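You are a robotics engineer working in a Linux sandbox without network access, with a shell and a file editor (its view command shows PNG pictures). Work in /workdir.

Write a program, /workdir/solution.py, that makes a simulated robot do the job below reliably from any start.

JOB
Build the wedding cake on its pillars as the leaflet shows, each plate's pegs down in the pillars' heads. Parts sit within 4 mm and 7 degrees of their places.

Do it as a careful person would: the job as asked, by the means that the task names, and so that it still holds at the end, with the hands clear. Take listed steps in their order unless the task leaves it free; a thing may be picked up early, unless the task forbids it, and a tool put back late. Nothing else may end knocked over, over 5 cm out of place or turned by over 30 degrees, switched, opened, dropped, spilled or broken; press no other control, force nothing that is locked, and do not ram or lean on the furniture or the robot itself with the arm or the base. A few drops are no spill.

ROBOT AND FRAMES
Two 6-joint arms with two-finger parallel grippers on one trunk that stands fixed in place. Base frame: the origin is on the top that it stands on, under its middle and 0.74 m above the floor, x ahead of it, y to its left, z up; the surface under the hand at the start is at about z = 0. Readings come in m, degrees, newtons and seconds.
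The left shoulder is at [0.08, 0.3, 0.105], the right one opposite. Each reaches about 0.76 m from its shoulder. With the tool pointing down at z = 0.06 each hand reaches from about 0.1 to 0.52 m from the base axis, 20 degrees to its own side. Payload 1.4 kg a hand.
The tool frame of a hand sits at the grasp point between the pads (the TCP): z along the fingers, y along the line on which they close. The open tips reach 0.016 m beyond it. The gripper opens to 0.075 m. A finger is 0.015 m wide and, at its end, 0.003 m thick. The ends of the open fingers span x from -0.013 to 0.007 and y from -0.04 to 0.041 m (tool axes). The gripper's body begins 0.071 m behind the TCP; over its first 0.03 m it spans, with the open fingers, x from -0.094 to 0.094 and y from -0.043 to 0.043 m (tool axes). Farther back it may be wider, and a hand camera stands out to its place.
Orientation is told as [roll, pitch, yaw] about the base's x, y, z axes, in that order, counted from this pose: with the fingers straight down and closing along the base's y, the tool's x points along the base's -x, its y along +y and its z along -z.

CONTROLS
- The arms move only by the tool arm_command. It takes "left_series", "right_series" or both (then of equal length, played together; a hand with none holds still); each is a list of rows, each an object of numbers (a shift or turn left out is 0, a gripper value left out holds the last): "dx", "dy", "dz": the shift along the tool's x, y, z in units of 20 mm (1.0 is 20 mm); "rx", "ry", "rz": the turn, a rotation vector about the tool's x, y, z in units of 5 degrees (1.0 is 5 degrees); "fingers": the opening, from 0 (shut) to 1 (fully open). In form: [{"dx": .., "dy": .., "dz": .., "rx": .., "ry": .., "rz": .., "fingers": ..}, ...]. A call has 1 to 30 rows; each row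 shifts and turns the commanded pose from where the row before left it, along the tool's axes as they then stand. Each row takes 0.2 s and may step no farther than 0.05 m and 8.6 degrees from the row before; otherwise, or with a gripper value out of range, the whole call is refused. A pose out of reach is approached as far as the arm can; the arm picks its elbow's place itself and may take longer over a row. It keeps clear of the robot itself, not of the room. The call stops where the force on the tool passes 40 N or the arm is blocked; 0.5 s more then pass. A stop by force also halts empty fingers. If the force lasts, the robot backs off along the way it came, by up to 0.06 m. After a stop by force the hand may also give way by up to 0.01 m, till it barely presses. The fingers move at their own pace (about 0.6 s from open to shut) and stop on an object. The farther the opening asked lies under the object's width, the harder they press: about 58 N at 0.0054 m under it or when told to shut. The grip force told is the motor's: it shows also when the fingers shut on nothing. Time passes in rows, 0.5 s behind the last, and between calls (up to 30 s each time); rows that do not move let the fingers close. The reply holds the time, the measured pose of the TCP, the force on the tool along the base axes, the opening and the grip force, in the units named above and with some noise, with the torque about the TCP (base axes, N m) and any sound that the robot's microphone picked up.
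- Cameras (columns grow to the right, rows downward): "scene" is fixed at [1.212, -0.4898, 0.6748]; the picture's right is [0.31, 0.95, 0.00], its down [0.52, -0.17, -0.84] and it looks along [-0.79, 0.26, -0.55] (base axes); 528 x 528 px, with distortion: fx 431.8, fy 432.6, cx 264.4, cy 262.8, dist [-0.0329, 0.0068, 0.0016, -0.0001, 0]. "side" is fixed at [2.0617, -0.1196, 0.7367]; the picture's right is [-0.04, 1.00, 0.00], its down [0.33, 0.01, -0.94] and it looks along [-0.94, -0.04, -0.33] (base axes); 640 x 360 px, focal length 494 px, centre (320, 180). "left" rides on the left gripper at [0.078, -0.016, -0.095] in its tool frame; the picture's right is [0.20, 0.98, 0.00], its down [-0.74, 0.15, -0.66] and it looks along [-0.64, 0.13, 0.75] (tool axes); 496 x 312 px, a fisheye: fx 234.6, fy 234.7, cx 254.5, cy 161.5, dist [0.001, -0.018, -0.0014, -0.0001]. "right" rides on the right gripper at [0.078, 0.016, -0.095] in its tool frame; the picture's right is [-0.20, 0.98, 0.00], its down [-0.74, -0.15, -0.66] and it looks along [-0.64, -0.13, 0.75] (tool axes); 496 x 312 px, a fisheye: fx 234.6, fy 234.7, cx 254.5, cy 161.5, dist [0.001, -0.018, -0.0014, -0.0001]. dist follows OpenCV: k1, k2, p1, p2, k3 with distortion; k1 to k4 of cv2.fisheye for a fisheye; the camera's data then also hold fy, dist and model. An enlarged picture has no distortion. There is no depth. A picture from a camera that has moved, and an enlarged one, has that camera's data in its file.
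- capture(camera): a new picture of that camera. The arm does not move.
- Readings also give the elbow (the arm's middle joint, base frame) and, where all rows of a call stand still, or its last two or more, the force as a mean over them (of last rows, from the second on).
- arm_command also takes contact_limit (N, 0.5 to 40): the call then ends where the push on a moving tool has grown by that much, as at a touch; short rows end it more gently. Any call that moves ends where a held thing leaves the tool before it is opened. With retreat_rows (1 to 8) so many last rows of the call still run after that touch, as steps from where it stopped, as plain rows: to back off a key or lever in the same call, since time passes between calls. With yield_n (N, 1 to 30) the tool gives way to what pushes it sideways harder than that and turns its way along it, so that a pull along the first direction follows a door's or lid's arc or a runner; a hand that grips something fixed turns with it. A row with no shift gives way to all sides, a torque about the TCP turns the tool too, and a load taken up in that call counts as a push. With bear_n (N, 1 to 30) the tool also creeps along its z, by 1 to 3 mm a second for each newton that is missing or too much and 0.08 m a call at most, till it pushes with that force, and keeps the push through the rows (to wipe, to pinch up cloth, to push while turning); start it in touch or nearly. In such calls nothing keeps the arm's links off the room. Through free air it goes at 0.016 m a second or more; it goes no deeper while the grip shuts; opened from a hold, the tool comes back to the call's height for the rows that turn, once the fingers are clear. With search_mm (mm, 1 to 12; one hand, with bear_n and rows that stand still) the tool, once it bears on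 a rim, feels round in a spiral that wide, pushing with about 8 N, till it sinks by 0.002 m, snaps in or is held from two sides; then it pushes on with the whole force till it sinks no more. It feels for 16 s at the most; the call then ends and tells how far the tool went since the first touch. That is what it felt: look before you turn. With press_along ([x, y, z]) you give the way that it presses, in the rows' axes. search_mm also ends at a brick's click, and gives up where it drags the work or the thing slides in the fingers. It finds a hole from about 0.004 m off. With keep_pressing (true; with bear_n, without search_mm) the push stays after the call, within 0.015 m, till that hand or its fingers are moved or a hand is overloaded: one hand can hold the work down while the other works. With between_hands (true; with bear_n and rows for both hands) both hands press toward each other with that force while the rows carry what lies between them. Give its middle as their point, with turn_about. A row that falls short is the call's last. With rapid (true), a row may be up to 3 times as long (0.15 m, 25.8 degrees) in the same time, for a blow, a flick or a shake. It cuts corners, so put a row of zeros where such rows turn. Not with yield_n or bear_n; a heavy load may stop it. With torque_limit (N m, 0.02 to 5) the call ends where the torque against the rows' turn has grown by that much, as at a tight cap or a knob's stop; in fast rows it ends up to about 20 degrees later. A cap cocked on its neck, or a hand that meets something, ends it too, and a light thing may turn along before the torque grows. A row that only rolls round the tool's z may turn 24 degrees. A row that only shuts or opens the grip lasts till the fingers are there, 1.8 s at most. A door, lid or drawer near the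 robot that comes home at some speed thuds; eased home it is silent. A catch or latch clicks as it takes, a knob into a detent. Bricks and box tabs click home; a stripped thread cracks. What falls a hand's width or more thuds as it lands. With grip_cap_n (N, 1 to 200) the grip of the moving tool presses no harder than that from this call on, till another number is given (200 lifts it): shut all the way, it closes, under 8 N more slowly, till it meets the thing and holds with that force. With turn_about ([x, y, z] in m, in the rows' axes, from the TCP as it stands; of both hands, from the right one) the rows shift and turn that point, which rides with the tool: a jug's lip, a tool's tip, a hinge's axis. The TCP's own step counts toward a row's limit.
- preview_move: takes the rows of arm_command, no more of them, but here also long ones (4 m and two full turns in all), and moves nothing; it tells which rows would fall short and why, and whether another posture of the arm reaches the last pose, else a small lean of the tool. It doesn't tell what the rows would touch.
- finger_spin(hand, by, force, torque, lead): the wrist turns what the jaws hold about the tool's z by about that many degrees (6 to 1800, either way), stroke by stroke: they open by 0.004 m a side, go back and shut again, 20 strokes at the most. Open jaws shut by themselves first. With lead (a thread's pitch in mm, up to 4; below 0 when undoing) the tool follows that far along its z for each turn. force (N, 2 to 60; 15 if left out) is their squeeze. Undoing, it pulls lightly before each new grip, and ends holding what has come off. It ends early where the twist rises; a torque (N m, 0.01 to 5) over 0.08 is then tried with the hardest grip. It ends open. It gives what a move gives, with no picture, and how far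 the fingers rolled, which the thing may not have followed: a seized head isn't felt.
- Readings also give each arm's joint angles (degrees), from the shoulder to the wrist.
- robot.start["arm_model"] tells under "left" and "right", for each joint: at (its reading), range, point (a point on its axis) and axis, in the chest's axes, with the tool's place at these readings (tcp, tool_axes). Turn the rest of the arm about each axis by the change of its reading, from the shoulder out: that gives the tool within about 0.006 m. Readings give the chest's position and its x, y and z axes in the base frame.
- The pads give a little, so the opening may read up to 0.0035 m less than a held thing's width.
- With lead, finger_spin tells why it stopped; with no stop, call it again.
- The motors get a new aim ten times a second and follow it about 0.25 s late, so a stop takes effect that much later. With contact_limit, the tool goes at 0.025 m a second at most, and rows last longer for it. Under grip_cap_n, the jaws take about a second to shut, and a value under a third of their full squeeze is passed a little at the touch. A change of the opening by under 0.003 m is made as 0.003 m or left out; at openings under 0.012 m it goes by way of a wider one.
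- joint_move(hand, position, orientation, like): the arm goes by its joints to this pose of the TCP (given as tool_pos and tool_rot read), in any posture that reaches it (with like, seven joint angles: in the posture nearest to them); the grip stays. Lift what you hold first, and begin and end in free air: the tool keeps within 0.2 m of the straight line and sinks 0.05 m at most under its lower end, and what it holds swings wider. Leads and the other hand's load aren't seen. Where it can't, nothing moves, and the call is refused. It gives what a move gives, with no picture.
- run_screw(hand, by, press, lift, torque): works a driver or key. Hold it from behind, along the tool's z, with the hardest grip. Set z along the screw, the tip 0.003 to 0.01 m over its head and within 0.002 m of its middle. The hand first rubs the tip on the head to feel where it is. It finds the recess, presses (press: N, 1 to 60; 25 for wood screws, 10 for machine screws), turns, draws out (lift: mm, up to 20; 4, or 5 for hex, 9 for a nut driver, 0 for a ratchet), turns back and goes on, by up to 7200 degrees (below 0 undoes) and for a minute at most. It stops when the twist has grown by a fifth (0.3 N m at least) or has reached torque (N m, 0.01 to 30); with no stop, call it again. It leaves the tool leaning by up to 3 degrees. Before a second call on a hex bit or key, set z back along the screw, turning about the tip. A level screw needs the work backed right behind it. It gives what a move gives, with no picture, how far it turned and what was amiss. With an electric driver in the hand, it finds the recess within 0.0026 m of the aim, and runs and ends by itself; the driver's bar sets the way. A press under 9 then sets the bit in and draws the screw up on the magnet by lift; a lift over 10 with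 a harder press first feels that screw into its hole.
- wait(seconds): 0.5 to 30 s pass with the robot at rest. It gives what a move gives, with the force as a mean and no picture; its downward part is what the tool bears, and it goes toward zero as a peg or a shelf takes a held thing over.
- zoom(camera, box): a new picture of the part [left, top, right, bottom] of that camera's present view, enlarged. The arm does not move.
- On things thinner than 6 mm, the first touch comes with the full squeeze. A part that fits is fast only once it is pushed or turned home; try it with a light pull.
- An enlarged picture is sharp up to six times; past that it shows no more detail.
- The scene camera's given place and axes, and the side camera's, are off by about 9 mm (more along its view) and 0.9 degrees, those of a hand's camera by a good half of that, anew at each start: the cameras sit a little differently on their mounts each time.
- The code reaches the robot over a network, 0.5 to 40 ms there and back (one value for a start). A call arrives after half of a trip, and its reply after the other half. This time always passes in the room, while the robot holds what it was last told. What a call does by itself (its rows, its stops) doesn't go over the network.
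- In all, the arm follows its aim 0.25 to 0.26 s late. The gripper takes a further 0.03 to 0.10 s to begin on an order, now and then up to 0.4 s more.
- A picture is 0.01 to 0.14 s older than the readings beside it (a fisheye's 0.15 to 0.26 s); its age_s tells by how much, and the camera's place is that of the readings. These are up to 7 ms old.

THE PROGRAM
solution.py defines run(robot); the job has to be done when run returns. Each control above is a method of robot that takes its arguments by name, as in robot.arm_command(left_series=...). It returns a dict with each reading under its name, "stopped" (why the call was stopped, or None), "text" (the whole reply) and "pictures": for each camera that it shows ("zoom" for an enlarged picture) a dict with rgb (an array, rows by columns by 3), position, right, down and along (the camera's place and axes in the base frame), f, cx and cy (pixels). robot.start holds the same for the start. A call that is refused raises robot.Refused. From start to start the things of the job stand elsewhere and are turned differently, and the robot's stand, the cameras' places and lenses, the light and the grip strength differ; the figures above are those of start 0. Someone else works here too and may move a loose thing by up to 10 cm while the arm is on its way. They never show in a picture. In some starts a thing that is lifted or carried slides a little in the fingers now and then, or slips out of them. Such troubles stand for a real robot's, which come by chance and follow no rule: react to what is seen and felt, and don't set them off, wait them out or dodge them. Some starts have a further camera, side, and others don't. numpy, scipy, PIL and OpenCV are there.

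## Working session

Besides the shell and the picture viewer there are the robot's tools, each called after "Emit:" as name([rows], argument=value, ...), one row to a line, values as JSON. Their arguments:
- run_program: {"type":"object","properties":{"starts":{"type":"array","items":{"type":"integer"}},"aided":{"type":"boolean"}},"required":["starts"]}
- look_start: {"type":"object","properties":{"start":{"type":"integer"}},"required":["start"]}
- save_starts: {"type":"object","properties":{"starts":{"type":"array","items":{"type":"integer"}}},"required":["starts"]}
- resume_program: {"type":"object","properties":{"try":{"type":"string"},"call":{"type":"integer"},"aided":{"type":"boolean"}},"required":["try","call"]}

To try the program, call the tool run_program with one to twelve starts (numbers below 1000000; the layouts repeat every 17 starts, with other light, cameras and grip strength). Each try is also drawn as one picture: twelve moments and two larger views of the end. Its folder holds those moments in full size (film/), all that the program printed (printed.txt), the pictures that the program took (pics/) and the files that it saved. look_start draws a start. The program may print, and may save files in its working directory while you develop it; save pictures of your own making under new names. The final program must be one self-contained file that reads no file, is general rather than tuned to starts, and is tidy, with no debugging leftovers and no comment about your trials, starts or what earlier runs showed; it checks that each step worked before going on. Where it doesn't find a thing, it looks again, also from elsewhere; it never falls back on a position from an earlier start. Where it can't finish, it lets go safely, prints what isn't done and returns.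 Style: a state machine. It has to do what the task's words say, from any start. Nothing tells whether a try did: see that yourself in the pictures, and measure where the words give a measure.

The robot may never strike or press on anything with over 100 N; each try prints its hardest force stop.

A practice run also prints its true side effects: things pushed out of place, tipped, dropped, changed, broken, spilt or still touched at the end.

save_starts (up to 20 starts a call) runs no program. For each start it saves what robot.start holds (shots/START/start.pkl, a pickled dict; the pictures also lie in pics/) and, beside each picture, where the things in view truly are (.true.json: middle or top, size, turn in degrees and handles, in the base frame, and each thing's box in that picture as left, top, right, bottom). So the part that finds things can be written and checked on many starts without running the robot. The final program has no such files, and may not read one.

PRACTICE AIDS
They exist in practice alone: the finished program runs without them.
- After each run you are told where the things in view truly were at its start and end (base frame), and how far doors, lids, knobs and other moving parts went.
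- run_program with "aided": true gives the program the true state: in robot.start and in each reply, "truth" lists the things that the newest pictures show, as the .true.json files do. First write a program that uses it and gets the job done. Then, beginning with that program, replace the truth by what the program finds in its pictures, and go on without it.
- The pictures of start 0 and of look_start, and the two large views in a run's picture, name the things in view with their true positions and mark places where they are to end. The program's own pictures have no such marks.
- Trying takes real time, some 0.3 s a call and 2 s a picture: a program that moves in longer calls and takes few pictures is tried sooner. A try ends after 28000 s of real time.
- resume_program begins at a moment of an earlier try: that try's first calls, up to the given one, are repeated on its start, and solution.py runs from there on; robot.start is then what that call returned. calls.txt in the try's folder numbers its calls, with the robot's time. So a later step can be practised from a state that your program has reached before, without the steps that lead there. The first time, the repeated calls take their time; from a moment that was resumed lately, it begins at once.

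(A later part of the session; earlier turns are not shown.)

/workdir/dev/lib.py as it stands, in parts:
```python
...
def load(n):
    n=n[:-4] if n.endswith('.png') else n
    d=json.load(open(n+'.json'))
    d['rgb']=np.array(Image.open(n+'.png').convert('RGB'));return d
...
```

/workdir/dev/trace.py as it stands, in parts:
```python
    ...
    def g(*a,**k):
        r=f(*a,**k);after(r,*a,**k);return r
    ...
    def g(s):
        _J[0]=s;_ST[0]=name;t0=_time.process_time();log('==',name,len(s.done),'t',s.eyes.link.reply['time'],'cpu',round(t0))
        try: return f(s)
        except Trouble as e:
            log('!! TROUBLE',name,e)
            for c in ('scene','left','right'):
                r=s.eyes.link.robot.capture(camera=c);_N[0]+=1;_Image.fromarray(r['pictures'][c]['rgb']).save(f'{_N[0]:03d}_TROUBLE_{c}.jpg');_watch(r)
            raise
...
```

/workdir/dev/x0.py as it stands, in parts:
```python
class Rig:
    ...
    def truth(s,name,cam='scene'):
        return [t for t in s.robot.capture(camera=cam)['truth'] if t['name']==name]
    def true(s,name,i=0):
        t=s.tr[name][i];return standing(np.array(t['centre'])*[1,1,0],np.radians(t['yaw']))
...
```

```bash
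cd /workdir; cat src/i_plans.py src/j_job.py
```

```text
# ---------------------------------------------------------------- choosing grips

Step = namedtuple("Step", "kind carrier seat")      # seat: the place in the carrier's frame
Pick = namedtuple("Pick", "cost pilot thing grip")  # grip: the tool's pose in the thing's frame
Pinch = namedtuple("Pinch", "cost tool ahead rise")
Nudge = namedtuple("Nudge", "cost thing tool distance")

SPARE_OPENING = 14 * MM     # how much wider than a small part the fingers open
RIM_OPENING = 24 * MM       # the opening round a plate that is held level
PUSH_OPENING = 56 * MM
FINGER_TIP = FINGER[0, 0]
SLOPES = {25 * DEG: 0, 30 * DEG: 0.5, 35 * DEG: 4.5}    # a flat and skew pinch gets the most of a plate
SKEWS = {45 * DEG: 0, 25 * DEG: 0.6, 0: 1.2}


def seats(step):
    """The poses that a thing may end in, in its carrier's frame, and what speaks against each."""
    turns = np.arange(0, 360, 120 if isinstance(step.kind, Tier) else 10)
    if step.kind is HEART:      # it faces the front, or else one of the sides that look the same
        penalties = np.where(turns % 60, 7, np.array([0, 3, 4])[turns % 180 // 60])
    else:
        penalties = 0.5 * (turns > 0) * isinstance(step.kind, Tier)
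    return frame(step.seat) @ turn(Z, turns * DEG), penalties


def best_seat(pilot, step, thing, grip):
    """The cost and the pose of the seat that a thing is best set into with this grip."""
    places, penalties = seats(step)
    tools = step.carrier.pose @ places @ grip
    paths = raised(tools[:, None], np.array([0, 0.5, 1]) * (step.kind.depth + 40 * MM))
    if isinstance(step.kind, Tier):
        costs = pilot.rate(np.concatenate([paths, tools[:, None] @ frame([-50 * MM * Z])], 1), RIM_OPENING,
                           without=[thing])
    else:
        costs = pilot.rate(paths, step.kind.hold.width + SPARE_OPENING, [step.carrier], [thing])
    costs += penalties
    return costs.min(), places[costs.argmin()]


def plan_pick(pilots, step, things):
    """Chooses the arm, the part and the grip for a step with a small part."""
    hold, picks = step.kind.hold, []
    headings = np.arange(0, 360, 10) * DEG
    if step.kind.symmetry:
        headings = headings[np.abs(wrap(headings, step.kind.symmetry)) < 25 * DEG]
    for pilot, tilt in itertools.product(pilots, np.arange(20, 71, 10) * DEG):
        grips = frame(hold.height * Z) @ pointing(headings, tilt) @ frame(-hold.depth * Z)
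        seating = [best_seat(pilot, step, things[0], grip)[0] for grip in (grips if step.kind.symmetry else grips[:1])]
        for thing in things:
            costs = pilot.rate(raised((thing.pose @ grips)[:, None], np.array([0, 0.035, 0.07])),
                               hold.width + SPARE_OPENING, [thing.carrier], [thing]) + seating
            picks.append(Pick(costs.min() + 0.5 * abs(tilt - 35 * DEG), pilot, thing, grips[costs.argmin()]))
    return cheapest(picks, f"no grip on the {step.kind.name} can be reached")


def cheapest(options, complaint):
    best = min(options, key=lambda option: option[0])
    if not np.isfinite(best[0]):
        raise Trouble(complaint)
    return best


def pinch_opening(slope):
    """With the lower fingertip on the table, the upper one just clears the plate."""
    return (MIDDLE.deck + 1.5 * MM) / np.cos(slope) - FINGER[0, 2]


def pinch_grip(tier, slope, side, skew):
    """The tool's pose with one fingertip on the table under a tier's plate and the other at the cake.
    The fingers point past the tier's middle by `skew`, with their straight edges towards it."""
    turned, opening = pointing(0, np.pi / 2 - slope, side * np.pi / 2), pinch_opening(slope)
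    up = np.sign(turned[2, 1])
    upper, lower = apply(turned, np.array([[FINGER_EDGE * (skew > 0), up * opening / 2, FINGER_TIP],
                                           [0, -up * (opening / 2 + FINGER[0, 2]), FINGER_TIP]]))
    return frame((-tier.radius * radial(side * skew) - upper) * [1, 1, 0] - lower * Z) @ turned


def lifting(tool, ahead, rise, shares):
    """Poses on which a pinched tier is lifted while the hand comes level."""
    heading, slope = heading_of(tool), np.arcsin(-tool[2, 2])
    way = [frame(origin(tool) + share * rise * Z + share ** 2 * ahead * heading,
                 rot(np.cross(heading, Z) * slope * share) @ tool[:3, :3]) for share in shares]
    return np.stack(way, -3)


def plan_pinch(pilot, thing):
    """Chooses from where to pinch a tier on the table, and how to lift it."""
    options, plans = [], [Pinch(np.inf, None, 0, 0)]
    for slope, side, skew in itertools.product(SLOPES, (-1, 1), SKEWS):
        tools = standing(origin(thing.pose), np.arange(-120, 121, 4) * DEG) @ pinch_grip(thing.kind, slope, side, skew)
        before = backed(tools, 22 * MM)
        costs = pilot.rate(np.stack([tools, before, raised(before, 0.04), raised(before, 0.09)], 1),
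                           pinch_opening(slope), [thing], room=12 * MM)
        costs += (SLOPES[slope] + SKEWS[skew]) * (1 if thing.kind is MIDDLE else 0.4)
        options += [(costs[i], tools[i]) for i in costs.argsort()[:2] if np.isfinite(costs[i])]
    for cost, tool in sorted(options, key=lambda option: option[0])[:6]:
        ahead, rise = grid((0, 0.04, 0.08, 0.12), (0.13, 0.17, 0.21, 0.25))
        paths = lifting(tool, ahead[:, None], rise[:, None], np.linspace(0.2, 1, 5))
        costs = pilot.rate(paths, 6 * MM, without=[thing], room=12 * MM) + 8 * ahead + 6 * rise
        plans.append(Pinch(cost + costs.min(), tool, ahead[costs.argmin()], rise[costs.argmin()]))
    return min(plans, key=lambda plan: plan.cost)


def plan_nudge(pilot, wanted):
    """Chooses a push with both fingertips on some tier's plate that makes room to pinch the wanted tier."""
    world, plans = pilot.world, [Nudge(np.inf, None, None, 0)]
    loose = [tier for tier in world.tiers[1:] if tier.carrier is None]
    for distance, thing, heading in itertools.product((0.04, 0.07, 0.1, 0.13, 0.16), loose, np.radians(range(-120, 121, 15))):
        start, rims = thing.pose, thing.kind.body[1].rims()
        others = [World.MAST, pilot.arm.kinematics.turret] + world.solids([thing])
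        way = frame(np.linspace(0, 1, 5)[:, None] * distance * radial(heading)) @ start
        room = clearance(apply(way, rims), 0, others)
        if (min(plan.cost for plan in plans) < 5 + 30 * distance or room.min() < min(room[0] - 2 * MM, 15 * MM)
                or not world.on_table(apply(way[-1], 0.75 * rims))):
            continue
        tips = frame([-np.sqrt(thing.kind.plate ** 2 - (PUSH_OPENING / 2) ** 2), 0, 6 * MM])
        tools = standing(origin(start), heading) @ tips @ pointing(0, np.radians([20, 35, 50])) @ frame(-FINGER_TIP * Z)
        before = backed(tools, 25 * MM)
        costs = pilot.rate(np.stack([raised(before, 0.09), before, tools, backed(tools, -distance)], 1), PUSH_OPENING,
                           without=[thing], room=12 * MM)
        if np.isfinite(costs.min()):
            thing.put(way[-1])
            cost = costs.min() + plan_pinch(pilot, wanted).cost + 10 * distance
            thing.put(start)
            plans.append(Nudge(cost, thing, tools[costs.argmin()], distance))
    return min(plans, key=lambda plan: plan.cost)


def level_grip(tier, heading, roll):
    """The tool's pose with the plate of a tier between its level fingers."""
    return frame(tier.hold.height * Z) @ pointing(heading, np.pi / 2, roll) @ frame(-tier.hold.depth * Z)


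def plan_handover(giver, taker, step, thing):
    """Chooses where the held tier is handed over, and the taker's grip, which suits its seat."""
    given, near = inv(thing.local), (origin(thing.pose) + origin(step.carrier.pose)) / 2
    x, y, z, yaw = grid(np.arange(0.4, 0.66, 0.05), np.arange(-0.3, 0.11, 0.05), (0.17, 0.22, 0.27, 0.32),
                        np.arange(0, 360, 15) * DEG)
    places = standing(np.c_[x, y, z], yaw)
    room = clearance(apply(places, thing.kind.body[1].rims()), 0, giver.world.solids([thing]))
    costs = giver.rate(np.stack([places @ given, places @ given @ frame(-50 * MM * Z)], 1), RIM_OPENING, room=40 * MM)
    costs += 4 * norm(origin(places) - near) + np.where(room > 45 * MM, 0, np.inf)
    kept = costs.argsort()[:300]
    places, costs, plans = places[kept], costs[kept], [(np.inf,)]
    for heading, roll in itertools.product(np.arange(0, 360, 10) * DEG, (-90 * DEG, 90 * DEG)):
        grip = level_grip(thing.kind, heading, roll)
        if unit(origin(grip)[:2]) @ unit(origin(given)[:2]) < np.cos(100 * DEG):
            seating = best_seat(taker, step, thing, grip)[0]
            if np.isfinite(seating):
                paths = np.stack([places @ grip, places @ grip @ frame(-50 * MM * Z)], 1)
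                total = costs + seating + taker.rate(paths, RIM_OPENING, without=[thing], room=40 * MM)
                plans.append((total.min(), places[total.argmin()], grip))
    return cheapest(plans, f"there is no place to hand the {thing.kind.name} over")[1:]


# ---------------------------------------------------------------- the job

State = enum.Enum("State", "BEGIN SURVEY CALIBRATE CHOOSE PICK CLEAR_WAY NUDGE PINCH HAND_OVER SEAT CHECK INSPECT "
                           "RECOVER GIVE_UP END")


class Job:
    """The state machine. Each state is the method of its name, which returns the next state."""

    PATIENCE = 7        # troubles in one step before the job is given up

    def __init__(self, robot):
        link = Link(robot)
        self.arms = [Arm(link, "right"), Arm(link, "left")]
        self.eyes = Eyes(link, self.arms)
        self.world = World(self.eyes)
        self.pilots = [Pilot(self.world, *self.arms), Pilot(self.world, *self.arms[::-1])]
        bottom, middle, top = self.world.tiers
        self.steps = [Step(POSY, bottom, BOTTOM.sockets[3]),
                      *[Step(TALL, bottom, socket) for socket in BOTTOM.sockets[:3]],
                      Step(MIDDLE, bottom, (BOTTOM.height + TALL.height - MIDDLE.depth) * Z),
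                      *[Step(SHORT, middle, socket) for socket in MIDDLE.sockets],
                      Step(TOP, middle, (MIDDLE.height + SHORT.height - TOP.depth) * Z),
                      Step(HEART, top, TOP.sockets[0])]
        self.done = []                      # the thing that each finished step has set
        self.calibrated = []
        self.pilot = self.thing = self.plan = None      # who works on what, and how
        self.missed = None                  # a thing that a hand's camera did not find in its place
        self.troubles = self.nudges = 0
        self.regripped = False              # the heart may need a second grip to face the front

    @property
    def step(self):
        return self.steps[len(self.done)]

    def run(self):
        state = State.BEGIN
        while state is not State.END:
            for pilot in self.pilots:
                pilot.whim = 0.3 * max(self.troubles - 1, 0)
            try:
                state = getattr(self, state.name.lower())()
            except Trouble as trouble:
                print(f"Trouble in {state.name}: {trouble}.")
                self.troubles += 1
                state = State.RECOVER if self.troubles <= self.PATIENCE else State.GIVE_UP

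    # ---- finding everything

    def begin(self):
        """Lifts both hands out of the view and levels the scene camera on the tiers."""
        for pilot in self.pilots:
            if origin(pilot.arm.pose)[2] < 0.16:
                pilot.arm.shift(raised(pilot.arm.pose, 60 * MM) @ turn(Y, -10 * DEG), 20 * MM)
            pilot.park()
        sightings = {tier: self.world.find(tier)[1] for tier in self.world.tiers}
        sightings = {tier: found for tier, found in sightings.items() if sure(found, 0.6)}
        if sightings:
            poses = self.world.level_scene_camera(list(sightings.values()))
            self.locate(self.world.leaflet)
            for tier, pose in zip(sightings, poses):
                self.world.stand(tier, pose)
        return State.SURVEY

    def searches(self, thing):
        """Ever wider searches for a thing on the table, at last with the hands' cameras."""
        places = np.array(World.AREA, float)
        if thing.local is not None:
            yield self.world.measure(thing, None, 6 * MM, FIRM)
            places = [origin(thing.pose)]
        yield self.world.find(thing)
        for place, pilot in itertools.product(places, self.pilots):
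            for q in [] if pilot.has_tier() else pilot.lookouts(place + 50 * MM * Z, 2):
                pilot.travel(q)
                pilot.arm.rest()
                yield self.world.find(thing, pilot.arm, place + thing.kind.middle)
            pilot.park()

    def locate(self, thing):
        for view, found in self.searches(thing):
            if sure(found, 0.52):
                self.world.stand(thing, lying(view, found.pose))
                return
        raise Trouble(f"the {thing.kind.name} is not to be seen")

    def survey(self):
        """Parks the hands and finds anew whatever is not in its place."""
        for pilot in self.pilots:
            pilot.park()
        doubtful = self.world.doubtful()
        for thing in self.world.standing:
            if thing in doubtful or thing is self.missed:
                self.locate(thing)
        self.missed = None
        return State.CALIBRATE if len(self.calibrated) < len(self.pilots) else State.CHOOSE

    def calibrate(self):
        """Looks at the bottom tier and at the fingers from many postures of one arm."""
        pilot, bottom = self.pilots[len(self.calibrated)], self.world.tiers[0]
        arm, tier_views, finger_views = pilot.arm, 0, 0
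        arm.calibration, before = Calibration(arm.kinematics), bottom.pose
        for q in pilot.lookouts(bottom.middle + 25 * MM * Z, 8):
            pilot.travel(q, FULL_OPENING)
            arm.rest()
            view, found = self.world.measure(bottom, arm, (30 if tier_views else 70) * MM, [0.1] * 3 + [0.02] * 3)
            if sure(found, 0.6):
                arm.calibration.add(view, found, bottom.pose)
                tier_views += 1
            if finger_views < 3:
                view = self.eyes.look(arm, origin(arm.pose), 55 * MM)
                view.solids = []
                found = fit([view], finger_edges(arm.opening), arm.pose, [0.01] * 3 + [0.004] * 3, (24, 16, 10, 6, 3, 2))
                if sure(found, 0.6):
                    arm.calibration.add(view, found)
                    finger_views += 1
        pilot.park()
        self.locate(bottom)
        off, askew = apart(before, bottom.pose)
        if off > 2 * MM or askew > 1.5 * DEG:
            raise Trouble("the bottom tier was moved during the calibration")
        if tier_views < 6 or not finger_views:
            raise Trouble(f"the {arm.side} hand's camera showed too little for a calibration")
        self.calibrated.append(pilot)
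        return State.SURVEY

    def choose(self):
        if len(self.done) == len(self.steps):
            return State.INSPECT
        if self.pilots[0].has_tier():
            return State.HAND_OVER
        if any(pilot.load() for pilot in self.pilots):
            return State.SEAT
        return State.CLEAR_WAY if isinstance(self.step.kind, Tier) else State.PICK

    def watch(self):
        """Makes sure that nothing was moved while the hand was on its way."""
        for thing in self.world.doubtful():
            view, found = self.world.find(thing)
            if sure(found, 0.6) and apart(lying(view, found.pose), thing.pose)[0] > 10 * MM:
                raise Trouble(f"the {thing.kind.name} has been moved")

    def sight(self, thing, arm, span=10 * MM):
        """Takes over a thing's pose as the hand's camera sees it."""
        arm.rest()
        found = self.world.measure(thing, arm, span, [0.01, 0.01, 0.1, 0.01, 0.01, 0.005])[1]
        if not sure(found):
            self.missed = thing.root if thing.root.carrier is None else None
            raise Trouble(f"the {thing.kind.name} is not where it was")
        thing.put(found.pose, thing.carrier)

    def sight_held(self, thing, arm):
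        found = self.world.measure_held(thing, arm)[1]
        if not arm.holds(thing.kind.hold.width) or not sure(found):
            raise Trouble(f"the {thing.kind.name} is not to be seen in the fingers")
        thing.put(found.pose, arm)

    # ---- taking a thing up

    @staticmethod
    def grasp(arm, thing):
        arm.rest(6, opening=0, grip_cap_n=thing.kind.hold.force)
        if not arm.holds(thing.kind.hold.width):
            raise Trouble(f"the fingers did not close on the {thing.kind.name}")
        thing.put(thing.pose, arm)

    def pick(self):
        """Draws a small part out of its block."""
        free = [part for part in self.world.parts if part.kind is self.step.kind and part not in self.done]
        _, self.pilot, self.thing, grip = plan_pick(self.pilots, self.step, free)
        arm, part = self.pilot.arm, self.thing
        self.pilot.go(raised(part.pose @ grip, 70 * MM), part.kind.hold.width + SPARE_OPENING)
        self.watch()
        for height, span in ((70 * MM, 20 * MM), (38 * MM, 8 * MM)):
            arm.approach([raised(part.pose @ grip, height)])
            self.sight(part.carrier, arm, span)
        tool = part.pose @ grip
        arm.approach(raised(tool, np.array([30, 12, 0]) * MM))
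        self.grasp(arm, part)
        arm.shift(raised(tool, 30 * MM), 6 * MM)
        arm.shift(raised(tool, 70 * MM))
        arm.rest()
        self.sight_held(part, arm)
        return State.SEAT

    def come_down(self, tier, tool, back, opening):
        """Brings the fingers down to the table before a tier; gives the tool's pose, corrected by sight."""
        arm, offset = self.pilot.arm, frame(-origin(tier.pose)) @ tool
        self.pilot.go(raised(backed(tool, back), 90 * MM), opening)
        self.watch()
        for height, span in ((90 * MM, 20 * MM), (30 * MM, 10 * MM)):
            arm.approach([raised(backed(tool, back), height)])
            self.sight(tier, arm, span)
            tool = frame(origin(tier.pose)) @ offset
        arm.approach(raised(backed(tool, back), np.array([12, 5]) * MM))
        return tool

    def clear_way(self):
        """Finds the flattest pinch on the next tier, after pushing a tier aside where that helps."""
        self.pilot, self.thing = self.pilots[0], next(t for t in self.world.tiers if t.kind is self.step.kind)
        plans = [plan_pinch(self.pilot, self.thing)]
        if plans[0].cost > 7.5 and self.nudges < 4:
            plans.append(plan_nudge(self.pilot, self.thing))
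        self.plan = cheapest(plans, f"the {self.thing.kind.name}'s plate cannot be reached")
        return State.PINCH if isinstance(self.plan, Pinch) else State.NUDGE

    def nudge(self):
        """Pushes a tier along the table by its plate."""
        arm, (_, tier, tool, distance) = self.pilot.arm, self.plan
        self.nudges += 1
        end = backed(self.come_down(tier, tool, 25 * MM, PUSH_OPENING), -distance)
        self.missed = tier
        arm.approach(backed(end, np.array([distance + 15 * MM, distance / 2, 0])))
        tier.put(frame(distance * heading_of(end)) @ tier.pose)
        arm.shift(backed(end, 25 * MM))
        arm.shift(raised(backed(end, 25 * MM), 90 * MM))
        return State.SURVEY

    def pinch(self):
        """Pinches a tier's plate on the table and lifts it level."""
        arm, tier, plan = self.pilot.arm, self.thing, self.plan
        tool = self.come_down(tier, plan.tool, 22 * MM, pinch_opening(np.arcsin(-plan.tool[2, 2])))
        arm.land(backed(tool, -3 * MM))
        arm.rest(3, opening=0, grip_cap_n=200)
        if not 2.5 * MM < arm.opening < 12 * MM:
            raise Trouble(f"the fingers did not close on the {tier.kind.name}'s plate")
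        way = lifting(tool, plan.ahead, plan.rise, np.linspace(0, 1, 25)[1:])
        tier.carrier, tier.local = arm, inv(way[-1]) @ frame(origin(way[-1]) - origin(tool)) @ tier.pose
        arm.play([arm.reading_for(pose) for pose in way])
        self.sight_lifted(tier, arm)
        return State.HAND_OVER

    def sight_lifted(self, tier, arm):
        """Finds how a tier has come to lie in the fingers, and from its pegs how it is turned."""
        arm.rest()
        tool, pose = arm.pose, tier.pose @ frame(tier.kind.hold.height * Z)
        between = frame(-tool[:3, 1] * ((origin(pose) - origin(tool)) @ tool[:3, 1])) @ tier.pose
        view, found = self.world.measure(tier, arm, 15 * MM, LOOSE, between, np.arange(-24, 25, 6) * DEG)
        if not sure(found):
            raise Trouble(f"the {tier.kind.name} is not to be seen in the fingers")
        turns = np.radians([0, 60] if tier.kind is TOP else [0])
        pose = search(view, lambda at: view.visible(tier.kind.peg_edges, at), found.pose @ turn(Z, turns),
                      np.zeros((1, 3)), 0.7 * MM)[0]
        tier.put(alike(tier, fit([view], tier.kind.edges, pose, LOOSE).pose, self.world.leaflet.pose), arm)

    def hand_over(self):
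        """Passes the tier to the other arm, which can hold it level above the cake."""
        giver, tier = self.pilot, self.thing
        taker = next(pilot for pilot in self.pilots if pilot is not giver)
        place, grip = plan_handover(giver, taker, self.step, tier)
        giver.go(place @ inv(tier.local))
        giver.arm.rest()
        self.sight_held(tier, giver.arm)
        sag = origin(giver.arm.command)[2] - origin(giver.arm.reading)[2]
        taker.go(tier.pose @ grip @ frame(-55 * MM * Z), RIM_OPENING)
        for back, span in ((55 * MM, 25 * MM), (24 * MM, 8 * MM)):
            taker.arm.approach([tier.pose @ grip @ frame(-back * Z)])
            self.sight(tier, taker.arm, span)
        taker.arm.approach(tier.pose @ grip @ frame(np.outer([-10 * MM, 0], Z)))
        self.grasp(taker.arm, tier)
        self.pilot = taker
        taker.arm.line(raised(taker.arm.command, sag), 5 * MM)
        giver.arm.relax()
        giver.arm.rest(3, opening=RIM_OPENING + 8 * MM)
        giver.arm.shift(giver.arm.pose @ frame(-50 * MM * Z))
        giver.park()
        return State.SEAT

    # ---- setting a thing down

    def seat(self):
        """Carries the thing over its seat, lines it up under the hand's camera and lets it down."""
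        arm, thing, step = self.pilot.arm, self.thing, self.step
        cost, seat = best_seat(self.pilot, step, thing, inv(thing.local))
        if not np.isfinite(cost):
            raise Trouble(f"the {thing.kind.name}'s seat cannot be reached")

        def tool(height):
            return step.carrier.pose @ raised(seat, height) @ inv(thing.local)

        depth = thing.kind.depth
        self.pilot.go(tool(depth + 40 * MM))
        for gap in np.array([25, 5, 5, 5, 5, 5]) * MM:
            arm.approach([tool(depth + gap)])
            self.sight(step.carrier, arm, gap + 2 * MM)
            self.sight_held(thing, arm)
            if not thing.kind.symmetry:
                seat = seat @ turn(Z, yaw_of(inv(step.carrier.pose @ seat) @ thing.pose))
            off, askew = apart(step.carrier.pose @ raised(seat, depth + 5 * MM), thing.pose)
            if off < 1.5 * MM and askew < 1.5 * DEG:
                break
        else:
            raise Trouble(f"the {thing.kind.name} cannot be lined up over its seat")
        arm.lower([tool(height) for height in np.linspace(depth, 1 * MM, 2 + int(depth / (8 * MM)))])
        arm.relax()
        thing.put(step.carrier.pose @ seat, step.carrier)
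        if isinstance(thing.kind, Tier):
            arm.rest(3, opening=RIM_OPENING)
            arm.shift(arm.pose @ frame(-50 * MM * Z))
        else:
            arm.rest(3, opening=thing.kind.hold.width + SPARE_OPENING)
            arm.shift(raised(arm.pose, 60 * MM))
        return State.CHECK

    def check(self):
        """Makes sure with the hand's camera that the thing sits in its place."""
        arm, thing = self.pilot.arm, self.thing
        self.sight(thing.carrier, arm)
        view, found = self.world.measure(thing, arm, 4 * MM, [0.03, 0.03, 0.05, 0.003, 0.003, 0.003])
        middle = origin(found.pose @ frame(thing.kind.middle))
        aside = norm(np.cross(middle - thing.middle, unit(middle - origin(view.pose))))
        if not sure(found) or aside > 3 * MM or apart(found.pose, thing.pose)[1] > 5 * DEG:
            raise Trouble(f"the {thing.kind.name} does not sit in its place")
        if isinstance(thing.kind, Tier):
            thing.put(alike(thing, found.pose, thing.carrier.pose), thing.carrier)
        if thing.kind is HEART and abs(wrap(yaw_of(thing.local), HEART.symmetry)) > 5 * DEG and not self.regripped:
            self.regripped = True
            return State.SURVEY
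        self.done.append(thing)
        self.troubles = self.nudges = 0
        return State.SURVEY

    def inspect(self):
        print("The cake is built.")
        return State.END

    # ---- troubles

    def recover(self):
        """Notes what has left the fingers and takes the hands into free air."""
        for pilot in self.pilots:
            for thing in pilot.load():
                if not pilot.arm.holds(thing.kind.hold.width):
                    thing.lose()
        at_plate = len(self.done) < len(self.steps) and isinstance(self.step.kind, Tier)
        for pilot in sorted(self.pilots, key=lambda pilot: len(pilot.load())):
            pilot.withdraw(25 * MM if at_plate else 0)
        if any(part.local is None for part in self.world.parts):
            return State.GIVE_UP
        return State.SURVEY

    def give_up(self):
        print("Not done: " + ", ".join(step.kind.name for step in self.steps[len(self.done):]))
        return State.END


def run(robot):
    Job(robot).run()
```

```bash
cd /workdir; ls dev; cat dev/mk.sh dev/trace.py dev/t15.py dev/fake.py; cat /tmp/lg.sh /tmp/mont.py; ls runs; ls shots | tr '\n' ' '
```

```text
base0.py
devhooks.py
dl.py
e1.py
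e10.py
e2.py
e3.py
e4.py
e5.py
e6.py
e7.py
e8.py
e9.py
fake.py
fit0.py
fitparts.py
g1.py
g2.py
g3.py
g4.py
k1.py
k2.py
k3.py
lib.py
mk.sh
shapefit.py
t1.py
t10.py
t11.py
t12.py
t13.py
t14.py
t15.py
t16.py
t17.py
t18.py
t19.py
t2.py
t20.py
t21.py
t22.py
t23.py
t24.py
t3.py
t4.py
t5.py
t6.py
trace.py
x0.py
#!/bin/bash
cd /workdir; cat src/[a-z]_*.py dev/devhooks.py $(for f in "$@"; do echo dev/$f.py; done) > solution.py; python3 -m py_compile solution.py

_N=[0];_ST=[''];_J=[None];_TR={}
def _tname(k): return k.name.replace(' tier',' cake tier').replace(' pillar',' cake pillar')
def _wrap(cls,name,after):
    f=getattr(cls,name)
    def g(*a,**k):
        r=f(*a,**k);after(r,*a,**k);return r
    setattr(cls,name,g)
def _pic(tag,view,shape,pose):
    _N[0]+=1;n=f'{_N[0]:03d}_{_ST[0]}_{tag}'.replace(' ','_');_Image.fromarray(overlay(view,[(shape,pose)])).save(n+'.jpg',quality=85)
    if KEEP: _pickle.dump((view.image.astype(np.uint8),view.focal,view.centre,view.pose,[(type(s).__name__,tuple(s)) for s in view.solids],pose),open(n+'.pkl','wb'))
    return n
KEEP=False
def _truth(thing,pose):
    c=[t for t in _J[0].eyes.link.reply.get('truth',[]) if t['name']==_tname(thing.kind)]
    if not c: return ''
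    m=origin(pose@frame(thing.kind.middle));t=min(c,key=lambda t:norm(np.array(t['centre'])-m))
    return f"TRUE {np.round((m-t['centre'])*1e3)} yaw {t['yaw']} tilt {t['tilt']}"
def _measured(r,w,thing,arm,*a,**k):
    v,F=r;n=_pic(thing.kind.name+'_'+(arm.side if arm else 'scene'),v,w.shape(thing),F.pose)
    log('  ',n,f's={F.support:.2f} n={F.count}',fmt(F.pose),'' if thing.root.local is None else 'd '+diff(F.pose,thing.pose),_truth(thing,F.pose),('inhand %s'%np.round(origin(inv(arm.pose)@F.pose)*1e3,1)) if arm and thing.carrier is arm else '')
_wrap(World,'measure',_measured);_wrap(World,'measure_held',_measured)
def _added(r,c,view,found,target=None):
    if target is None: log('    fingers',_pic('fingers',view,finger_edges(.075),found.pose),round(found.support,2),np.round(c.errors[:6]*1e3,1))
_wrap(Calibration,'add',_added)
_play=Arm.play
def _p(s,commands,opening=None,**o):
    try: _play(s,commands,opening,**o)
    finally:
        if VERBOSE or s.link.reply['stopped'] or 'sound' in s.link.reply['text'] or 'heard' in s.link.reply['text']: show(s,f'      play{len(commands)} {"" if opening is None else round(opening*1e3)}')
        if s.link.reply['stopped'] or 'thud' in s.link.reply['text']: log(s.link.reply['text'])
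VERBOSE=True
Arm.play=_p
def _state(name):
    f=getattr(Job,name)
    def g(s):
        _J[0]=s;_ST[0]=name;t0=_time.process_time();log('==',name,len(s.done),'t',s.eyes.link.reply['time'],'cpu',round(t0))
        try: return f(s)
        except Trouble as e:
            log('!! TROUBLE',name,e)
            for c in ('scene','left','right'):
                r=s.eyes.link.robot.capture(camera=c);_N[0]+=1;_Image.fromarray(r['pictures'][c]['rgb']).save(f'{_N[0]:03d}_TROUBLE_{c}.jpg');_watch(r)
            raise
    setattr(Job,name,g)
for _s in State:
    if _s is not State.END: _state(_s.name.lower())
_wrap(Pilot,'route',lambda r,p,*a:log('    route',p.arm.side,len(r),np.degrees(r[-1]).round()))
_wrap(Job,'clear_way',lambda r,J:log('    PLAN',r.name,round(J.plan.cost,1),'slope',np.degrees(np.arcsin(-J.plan.tool[2,2])).round(),'head',np.degrees(np.arctan2(J.plan.tool[1,2],J.plan.tool[0,2])).round(),'up',J.plan.tool[2,1].round(1),J.plan[-2:] if r is State.PINCH else (J.plan.thing.kind.name,J.plan.distance)))
_SEEN={}
def _watch(r):
    T=r.get('truth') or []
    for t in T:
        k=t['name'];c=np.array(t['centre'])
        if 'pillar' in k and 'block' not in k: continue
        if k in _SEEN and norm(c-_SEEN[k][0])>.004 and not any(_tname(x.kind)==k and x.carrier in _J[0].arms for x in _J[0].world.things): log('   ## truth moved',k,_SEEN[k],'->',c,t['yaw'],'tilt',t['tilt'],'t',r.get('time'))
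        _SEEN[k]=(c,t['yaw'])
_wrap(Link,'call',lambda r,*a,**k:_watch(r))
_wrap(World,'unmoved',lambda r,w,t,v:r or log('   not unmoved',t.kind.name))
from fake import *
import time
QUICK=os.environ.get('Q')
def setq(L,arm,q):
    T=arm.kinematics.forward(q);L.reply={**L.reply,arm.side+'_tool_pos':origin(T),arm.side+'_tool_rot':Rotation.from_matrix((T@turn(Y,-np.pi))[:3,:3]).as_euler('xyz',degrees=True)};arm.command=arm.reading
def world(n,seed=None):
    R=Fake(n);L=Link(R);arms=[Arm(L,s) for s in('right','left')];W=World(Eyes(L,arms));t=truth(n)
    for th in W.things[:6]: W.stand(th,tpose(t[TN(th.kind.name)][0]))
    if seed is not None:
        rng=np.random.default_rng(seed);th=W.things[1+rng.integers(5)];P=th.pose
        while 1:
            th.put(frame(rng.uniform(.04,.1)*radial(np.array(rng.uniform(0,7))))@P@turn(Z,rng.uniform(-.3,.3)))
            b=th.solids()[-1];pts=b.rims() if b.round else apply(b.pose,(grid([-1,-.5,0,.5,1],[-1,0,1],[-1,1]).T*b.half))
            if clearance(pts,0,W.solids(W.group(th))+[World.MAST,post(.07,0,1,np.array([.06,-.3,0]))])>.005 and (pts[:,0]+pts[:,1]).max()<.49: break
        print('moved',th.kind.name,diff(th.pose,P))
    for a in arms: setq(L,a,Pilot.PARKED)
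    return L,arms,W,[Pilot(W,*arms),Pilot(W,*arms[::-1])]
def steps(W):
    b,m,t=W.tiers
    return [Step(POSY,b,BOTTOM.sockets[3])]+[Step(TALL,b,s) for s in BOTTOM.sockets[:3]]+[Step(MIDDLE,b,(BOTTOM.height+TALL.height-MIDDLE.under)*Z)]+[Step(SHORT,m,s) for s in MIDDLE.sockets]+[Step(TOP,m,(MIDDLE.height+SHORT.height-TOP.under)*Z),Step(HEART,t,TOP.sockets[0])]
def hd(T): return np.degrees(np.arctan2(T[1,2],T[0,2])).round()
def sim(n,seed=None):
    L,arms,W,P=world(n,seed);t0=time.time();o=[]
    def go(p,T,w=.03):
        q=p.arm.calibration.joints(T) if T.shape==(4,4) else T;r=p.route(q,w);setq(L,p.arm,q);return len(r)
    SS=steps(W)
    for st in SS+SS[-1:]:
      try:
        if isinstance(st.kind,Tier):
            th=[x for x in W.tiers if x.kind is st.kind][0];J=Job.__new__(Job);J.pilots=P;J.world=W;J.steps=[st];J.done=[];J.nudges=0
            while J.clear_way() is State.NUDGE:
                nd=J.plan;J.nudges+=1;go(P[0],raised(backed(nd.tool,.025),.09),.056);nd.thing.put(frame(nd.distance*heading_of(nd.tool))@nd.thing.pose);setq(L,arms[0],Pilot.PARKED);o.append(f'NUDGE {nd.thing.kind.name[:3]} {nd.cost:.1f} {nd.distance} h{hd(nd.tool)}')
            pl=J.plan
            _,T,ah,ri=pl;G=inv(th.pose)@T
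            q=arms[0].calibration.joints(T);gap=clearance(*arms[0].calibration.spheres(q),P[0].obstacles()+[World.TABLE])
            k=[go(P[0],raised(backed(T,.022),.09))]
            E=lifting(T,ah,ri,[1])[0];setq(L,arms[0],arms[0].calibration.joints(E));th.carrier=arms[0];th.local=inv(level_grip(st.kind,np.arctan2(G[1,2],G[0,2]),np.sign(G[2,1])*np.sign(pointing(0,1.5,1.5)[2,1])*np.pi/2))
            H,G2=plan_handover(P[0],P[1],st,th);k+=[go(P[0],H@inv(th.local)),go(P[1],H@G2@frame(-.05*Z))];setq(L,arms[1],arms[1].calibration.joints(H@G2));setq(L,arms[0],arms[0].calibration.joints(arms[0].pose@frame(-.05*Z)));hr=hd(arms[0].pose);th.put(H,arms[1]);k+=[go(P[0],Pilot.PARKED)]
            c,S=best_seat(P[1],st,th,G2);k+=[go(P[1],raised(st.carrier.pose@S@G2,.05))];th.carrier,th.local=st.carrier,S;G2=inv(frame(st.seat))@S@G2;th.local=frame(st.seat);setq(L,arms[1],arms[1].calibration.joints(th.pose@G2@frame(-.05*Z)));k+=[go(P[1],Pilot.PARKED)]
            o.append(f'| {st.kind.name[:3]} e{np.degrees(np.arcsin(-T[2,2])):.0f}/{pl.cost:.1f} gap{gap*1e3:.0f} seat {c:.1f} k{np.degrees(yaw_of(S)):.0f}')
        elif QUICK: th=[x for x in W.parts if x.kind is st.kind and (isinstance(x.carrier.kind,Block) or x.kind is HEART)][0];th.carrier,th.local=st.carrier,frame(st.seat)
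        else:
            pk=plan_pick(P,st,[x for x in W.parts if x.kind is st.kind and (isinstance(x.carrier.kind,Block) or x.kind is HEART)]);p=pk.pilot;th=pk.thing;k=[go(p,raised(th.pose@pk.grip,.07))]
            th.carrier,th.local=p.arm,inv(pk.grip);c,S=best_seat(p,st,th,pk.grip);k+=[go(p,raised(st.carrier.pose@S@pk.grip,.062))];th.carrier,th.local=st.carrier,S;k+=[go(p,Pilot.PARKED)]
            o.append(f'{st.kind.name[0]}:{p.arm.side[0]}{180-np.degrees(lean_of(pk.grip)):.0f}/{pk.cost:.0f}'+(f' yaw{np.degrees(yaw_of(S)):.0f}' if st.kind is HEART else ''))
      except Trouble as e: o.append(f'FAIL {st.kind.name} {e}');break
    print(n,f'{time.time()-t0:.0f}s',*o,flush=True)
if __name__=='__main__':
    for a in sys.argv[1:]: sim(*map(int,a.split(':')))
from lib import *
class Fake:
    Refused=KeyError
    def __init__(s,n): s.start=start(n);s.n=n;s.zooms=0
    def zoom(s,camera,box):
        L=s.start['pictures'][camera];l,t,r,b=box;s.zooms+=1
        K=np.array([[L['f'],0,L['cx']-.5],[0,L.get('fy',L['f']),L['cy']-.5],[0,0,1]]);D=np.array(L.get('dist',np.zeros(5)))
        c=np.array([((l+r)/2-L['cx'])/L['f'],((t+b)/2-L['cy'])/L['f'],1]);c/=norm(c)
        x=unit(np.cross(Y,c));R=np.array([x,np.cross(c,x),c]);f=L['f']*528/max(r-l,b-t)/c[2]
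        mx,my=cv2.initUndistortRectifyMap(K,D,R,np.array([[f,0,263.5],[0,f,263.5],[0,0,1]]),(528,528),cv2.CV_32FC1)
        A=R@np.array([L['right'],L['down'],L['along']])
        return {**s.start,'pictures':{'zoom':dict(rgb=cv2.remap(L['rgb'],mx,my,cv2.INTER_CUBIC,borderMode=cv2.BORDER_REPLICATE),position=L['position'],right=A[0],down=A[1],along=A[2],f=f,cx=264,cy=264)}}
TN=lambda n:n.replace(' tier',' cake tier').replace(' pillar',' cake pillar')
def tpose(t): return standing(np.array(t['centre'])*[1,1,0],np.radians(t['yaw']))
#!/bin/bash
# lg.sh dir pattern before after
grep -v -E "^(left|right|chest|time|stops|stopped|right joints|left joints)" /workdir/runs/$1/log.txt | grep -v "^ *play" | grep -B${3:-6} -A${4:-1} -E "$2" | cut -c1-${5:-210}
import sys
from PIL import Image
out=sys.argv[1]; n=int(sys.argv[2]); fs=sys.argv[3:]
ims=[Image.open(f).convert('RGB') for f in fs]
w=max(i.width for i in ims); h=max(i.height for i in ims)
W=Image.new('RGB',(w*n,h*((len(ims)+n-1)//n)))
for j,im in enumerate(ims): W.paste(im,((j%n)*w,(j//n)*h))
W.save(out)
002_start13
003_start11
004_start0
005_start16
006_start16
007_start16
007_start3
008_start0
008_start12
008_start13
009_start12
010_start13
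011_start13
012_start13
013_start0
013_start1
013_start12
013_start16
013_start2
013_start9
014_start9
015_start0
015_start1
015_start11
015_start13
015_start16
015_start3
016_start0
016_start12
016_start13
016_start16
016_start3
016_start5
017_start17
017_start18
017_start19
017_start20
017_start21
017_start22
017_start23
017_start24
017_start25
017_start26
017_start27
017_start28
0 1 10 11 12 13 14 15 16 2 3 4 5 6 7 8 9 
```

```bash
cd /workdir; cat dev/devhooks.py dev/lib.py; ls runs/017_start28 | head -30; ls runs/017_start28 | wc -l; cp -r src /workdir/src_ctx6; python3 - <<'E'
import json
for t in json.load(open('/workdir/shots/0/pics/000_scene.true.json')) if 1 else []:
    print(t)
E
```

```text
# ---- dev hooks
import json as _json, pickle as _pickle, time as _time
from PIL import Image as _Image
np.set_printoptions(precision=4,suppress=True,linewidth=200)
_LOG=open('log.txt','w')
def log(*a): print(*a,file=_LOG); _LOG.flush()
def save(name,view,arm=None,truth=None):
    _Image.fromarray(view.image.astype(np.uint8)).save(name+'.png')
    d=dict(f=view.focal,cx=view.centre[0]+.5,cy=view.centre[1]+.5,pose=view.pose.tolist(),truth=truth)
    if arm: d.update(tool=arm.pose.tolist(),reading=arm.reading.tolist(),opening=arm.opening,errors=arm.calibration.errors.tolist())
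    _json.dump(d,open(name+'.json','w'))
def overlay(view,items,scale=1):
    im=cv2.resize(view.image.astype(np.uint8),None,fx=scale,fy=scale,interpolation=cv2.INTER_CUBIC)
    for shape,pose in items:
        e=view.visible(shape,pose)
        if len(e.points):
            for u in view.trace(e,pose)[0]: cv2.circle(im,(int(((u[0]+.5)*scale-.5)*16),int(((u[1]+.5)*scale-.5)*16)),12,(255,0,0),-1,cv2.LINE_AA,4)
    return im
def fmt(T): return f'{np.round(origin(T)*1e3,1)} yaw {np.degrees(yaw_of(T)):.1f} lean {np.degrees(lean_of(T)):.2f}'
def diff(A,B):
    return f'{np.round((origin(A)-origin(B))*1e3,1)} {np.round(np.degrees(Rotation.from_matrix(A[:3,:3]@B[:3,:3].T).as_rotvec()),2)}'
def show(arm,tag=''):
    r=arm.link.reply;s=arm.side; log(tag,s,'t',r['time'],'p',np.round(origin(arm.pose)*1e3,1),'read-cmd',diff(arm.reading,arm.command),'F',r[s+'_force'],'T',r[s+'_torque'],'w',r[s+'_grip_width'],r[s+'_finger_force'],r['stopped'] or '')
import glob,json,pickle,sys
from PIL import Image
_src=''.join(open(f).read() for f in sorted(glob.glob('/workdir/src/[a-z]_*.py')))
open('/tmp/_all.py','w').write(_src)
exec(compile(_src,'/tmp/_all.py','exec'))
np.set_printoptions(precision=4,suppress=True,linewidth=200)
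def start(s): return pickle.load(open(f'/workdir/shots/{s}/start.pkl','rb'))
def truth(s):
    d={}
    for f in sorted(glob.glob(f'/workdir/shots/{s}/pics/000_*.true.json')):
        for t in json.load(open(f))['things']: d[(t['name'],tuple(np.round(t['centre'],3)))]=t
    o={}
    for t in d.values(): o.setdefault(t['name'],[]).append(t)
    return o
def load(n):
    n=n[:-4] if n.endswith('.png') else n
    d=json.load(open(n+'.json'))
    d['rgb']=np.array(Image.open(n+'.png').convert('RGB'));return d
def mont(out,n,ims):
    ims=[Image.open(f).convert('RGB') if isinstance(f,str) else Image.fromarray(f) for f in ims]
    w=max(i.width for i in ims); h=max(i.height for i in ims)
    W=Image.new('RGB',(w*n,h*((len(ims)+n-1)//n)))
    for j,im in enumerate(ims): W.paste(im,((j%n)*w,(j//n)*h))
    W.save(out)
import os
_d=os.getcwd();os.chdir('/tmp');exec(open('/workdir/dev/devhooks.py').read());os.chdir(_d)
def lview(n):
    d=load(n);v=View(d,np.array(d['pose']) if 'pose' in d else stated_pose(d));v.d=d;return v
001_begin_bottom_tier_scene.jpg
002_begin_middle_tier_scene.jpg
003_begin_top_tier_scene.jpg
004_begin_leaflet_scene.jpg
005_survey_pillar_block_scene.jpg
006_survey_trimmings_block_scene.jpg
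007_survey_trimmings_block_scene.jpg
008_survey_trimmings_block_scene.jpg
009_survey_trimmings_block_scene.jpg
010_survey_trimmings_block_scene.jpg
011_calibrate_bottom_tier_right.jpg
012_calibrate_bottom_tier_right.jpg
013_calibrate_fingers.jpg
014_calibrate_bottom_tier_right.jpg
015_calibrate_fingers.jpg
016_calibrate_bottom_tier_right.jpg
017_calibrate_fingers.jpg
018_calibrate_bottom_tier_right.jpg
019_calibrate_bottom_tier_right.jpg
020_calibrate_bottom_tier_right.jpg
021_calibrate_bottom_tier_right.jpg
022_calibrate_bottom_tier_scene.jpg
023_calibrate_bottom_tier_left.jpg
024_calibrate_fingers.jpg
025_calibrate_bottom_tier_left.jpg
026_calibrate_fingers.jpg
027_calibrate_bottom_tier_left.jpg
028_calibrate_fingers.jpg
029_calibrate_bottom_tier_left.jpg
030_calibrate_bottom_tier_left.jpg
140
time_s
things
```

View /workdir/start0/pics/000_scene.png

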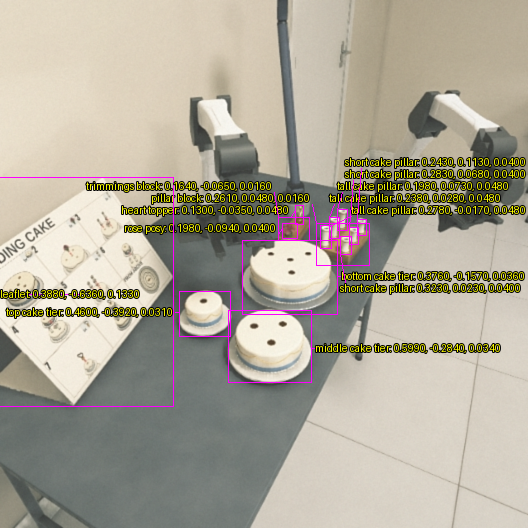

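```bash
cd /workdir; ls *.png /tmp/*leaf* runs/002_start13 runs/003_start11 2>/dev/null | head -60; cat runs/017_start28/printed.txt | head; python3 - <<'E'
import json
d=json.load(open('/workdir/shots/0/pics/000_scene.true.json'))
for t in d['things']: print(t)
E
```

```text
runs/002_start13:
bottom_cake_tier.png
calls.txt
film
film.png
leaf.png
leaf0.png
leaf1.png
leaf2.png
leaf3.png
leaf4.png
leaf5.png
leaf6.png
middle_cake_tier.png
pics
pillar_block.png
printed.txt
solution.py
top_cake_tier.png
trimmings_block.png

runs/003_start11:
pics
Trouble in SEAT: the right arm stopped: stopped in row 8 (right hand): the held thing left the tool; the commanded pose is now the measured one.
Not done: heart topper
{'name': 'bottom cake tier', 'centre': [0.376, -0.157, 0.036], 'size': [0.244, 0.244, 0.072], 'yaw': 133.0, 'tilt': 0, 'foot_top_z': [0.0, 0.072], 'box': [242, 240, 337, 314]}
{'name': 'middle cake tier', 'centre': [0.599, -0.284, 0.034], 'size': [0.172, 0.172, 0.067], 'yaw': 138.0, 'tilt': 0, 'foot_top_z': [0.0, 0.067], 'box': [228, 310, 311, 382]}
{'name': 'top cake tier', 'centre': [0.46, -0.392, 0.031], 'size': [0.116, 0.116, 0.062], 'yaw': 131.0, 'tilt': 0, 'foot_top_z': [0.0, 0.062], 'box': [179, 291, 230, 336]}
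{'name': 'tall cake pillar', 'centre': [0.278, -0.017, 0.048], 'size': [0.024, 0.024, 0.078], 'yaw': -48.0, 'tilt': 0, 'foot_top_z': [0.009, 0.087], 'box': [320, 225, 331, 248]}
{'name': 'tall cake pillar', 'centre': [0.238, 0.028, 0.048], 'size': [0.024, 0.024, 0.078], 'yaw': -48.0, 'tilt': 0, 'foot_top_z': [0.009, 0.087], 'box': [329, 217, 339, 238]}
{'name': 'tall cake pillar', 'centre': [0.198, 0.073, 0.048], 'size': [0.024, 0.024, 0.078], 'yaw': -48.0, 'tilt': 0, 'foot_top_z': [0.009, 0.087], 'box': [337, 209, 347, 230]}
{'name': 'short cake pillar', 'centre': [0.323, 0.023, 0.04], 'size': [0.024, 0.024, 0.062], 'yaw': -48.0, 'tilt': 0, 'foot_top_z': [0.009, 0.071], 'box': [340, 236, 351, 254]}
{'name': 'short cake pillar', 'centre': [0.283, 0.068, 0.04], 'size': [0.024, 0.024, 0.062], 'yaw': -48.0, 'tilt': 0, 'foot_top_z': [0.009, 0.071], 'box': [349, 227, 358, 244]}
{'name': 'short cake pillar', 'centre': [0.243, 0.113, 0.04], 'size': [0.024, 0.024, 0.062], 'yaw': -48.0, 'tilt': 0, 'foot_top_z': [0.009, 0.071], 'box': [357, 219, 366, 235]}
{'name': 'rose posy', 'centre': [0.198, -0.094, 0.04], 'size': [0.044, 0.044, 0.061], 'yaw': -41.0, 'tilt': 0, 'foot_top_z': [0.009, 0.07], 'box': [282, 223, 297, 238]}
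{'name': 'heart topper', 'centre': [0.13, -0.035, 0.048], 'size': [0.05, 0.022, 0.077], 'yaw': 139.0, 'tilt': 0, 'foot_top_z': [0.009, 0.086], 'box': [295, 205, 303, 224]}
{'name': 'pillar block', 'centre': [0.261, 0.048, 0.016], 'size': [0.16, 0.1, 0.031], 'yaw': 132.0, 'tilt': 0, 'foot_top_z': [0.0, 0.031], 'box': [316, 223, 369, 265]}
{'name': 'leaflet', 'centre': [0.388, -0.636, 0.133], 'size': [0.42, 0.193, 0.265], 'yaw': 147.0, 'tilt': 0, 'foot_top_z': [0.0, 0.265], 'box': [-4, 177, 173, 406]}
{'name': 'trimmings block', 'centre': [0.164, -0.065, 0.016], 'size': [0.14, 0.05, 0.031], 'yaw': 139.0, 'tilt': 0, 'foot_top_z': [0.0, 0.031], 'box': [278, 217, 309, 240]}
```

View /workdir/runs/002_start13/leaf.png

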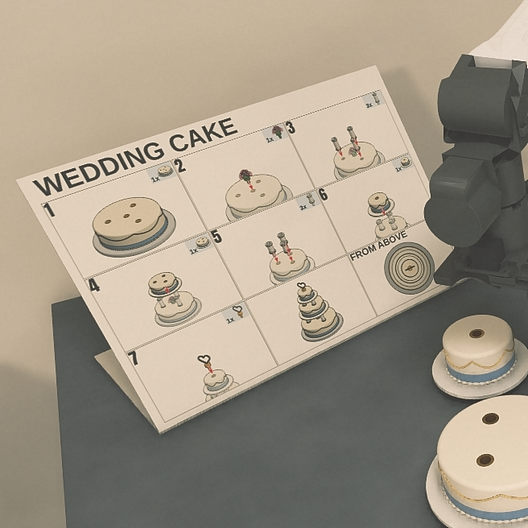

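```bash
cd /workdir/runs/002_start13; python3 /tmp/mont.py /tmp/leaf.png 3 leaf1.png leaf2.png leaf3.png leaf4.png leaf5.png leaf6.png; python3 -c "
from PIL import Image
print(Image.open('/tmp/leaf.png').size)"
```

```text
(1584, 1056)
```

```bash
cd /workdir; python3 - <<'E'
import sys
sys.path.insert(0,'dev')
from fake import *
for n in range(17):
    t=truth(n);g=lambda k:t[k][0]['yaw']
    print(n,'leaf',g('leaflet'),'b',g('bottom cake tier'),'m',g('middle cake tier'),'t',g('top cake tier'),'heart',g('heart topper'),'blk',g('trimmings block'))
E
grep -h "truth moved" runs/017_start*/log.txt | grep -v -E "tilt 0 " | grep -E "heart|posy" | cut -c1-170 | tail -12; grep -h "truth moved" runs/017_start23/log.txt | head -5 | cut -c1-170
```

```text
0 leaf 147.0 b 133.0 m 138.0 t 131.0 heart 139.0 blk 139.0
1 leaf 122.0 b 130.0 m 140.0 t 137.0 heart 143.0 blk 143.0
2 leaf 144.0 b 138.0 m 134.0 t 110.0 heart 134.0 blk 134.0
3 leaf 134.0 b 135.0 m 132.0 t 130.0 heart 115.0 blk 115.0
4 leaf 121.0 b 146.0 m 135.0 t 136.0 heart 151.0 blk 151.0
5 leaf 139.0 b 132.0 m 142.0 t 127.0 heart 109.0 blk 109.0
6 leaf 131.0 b 130.0 m 125.0 t 140.0 heart 123.0 blk 123.0
7 leaf 133.0 b 142.0 m 138.0 t 142.0 heart 162.0 blk 162.0
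8 leaf 139.0 b 133.0 m 143.0 t 146.0 heart 153.0 blk 153.0
9 leaf 121.0 b 131.0 m 139.0 t 114.0 heart 131.0 blk 131.0
10 leaf 133.0 b 133.0 m 138.0 t 136.0 heart 120.0 blk 120.0
11 leaf 148.0 b 133.0 m 136.0 t 131.0 heart 109.0 blk 109.0
12 leaf 136.0 b 140.0 m 132.0 t 131.0 heart 121.0 blk 121.0
13 leaf 151.0 b 134.0 m 139.0 t 136.0 heart 102.0 blk 102.0
14 leaf 131.0 b 144.0 m 131.0 t 123.0 heart 153.0 blk 153.0
15 leaf 136.0 b 130.0 m 135.0 t 113.0 heart 113.0 blk 113.0
16 leaf 141.0 b 137.0 m 141.0 t 135.0 heart 128.0 blk 128.0
   ## truth moved heart topper (array([ 0.084, -0.09 ,  0.047]), 134.0) -> [ 0.088 -0.093  0.048] 126.0 tilt 1 t 919.2
   ## truth moved heart topper (array([ 0.095, -0.085,  0.047]), 105.0) -> [ 0.098 -0.083  0.049] 120.0 tilt 10 t 999.5
   ## truth moved top cake tier (array([ 0.466, -0.398,  0.031]), 140.0) -> [ 0.481 -0.456  0.031] 142.0 tilt 0 t 394.5
   ## truth moved top cake tier (array([ 0.481, -0.456,  0.031]), 142.0) -> [ 0.482 -0.461  0.031] 143.0 tilt 0 t 394.5
   ## truth moved middle cake tier (array([ 0.647, -0.323,  0.034]), 125.0) -> [ 0.651 -0.323  0.034] 126.0 tilt 0 t 433.1
   ## truth moved middle cake tier (array([ 0.651, -0.322,  0.034]), 126.0) -> [ 0.665 -0.329  0.046] 127.0 tilt 17 t 435.1
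   ## truth moved top cake tier (array([ 0.482, -0.461,  0.031]), 143.0) -> [ 0.486 -0.476  0.036] 146.0 tilt 18 t 715.5
```

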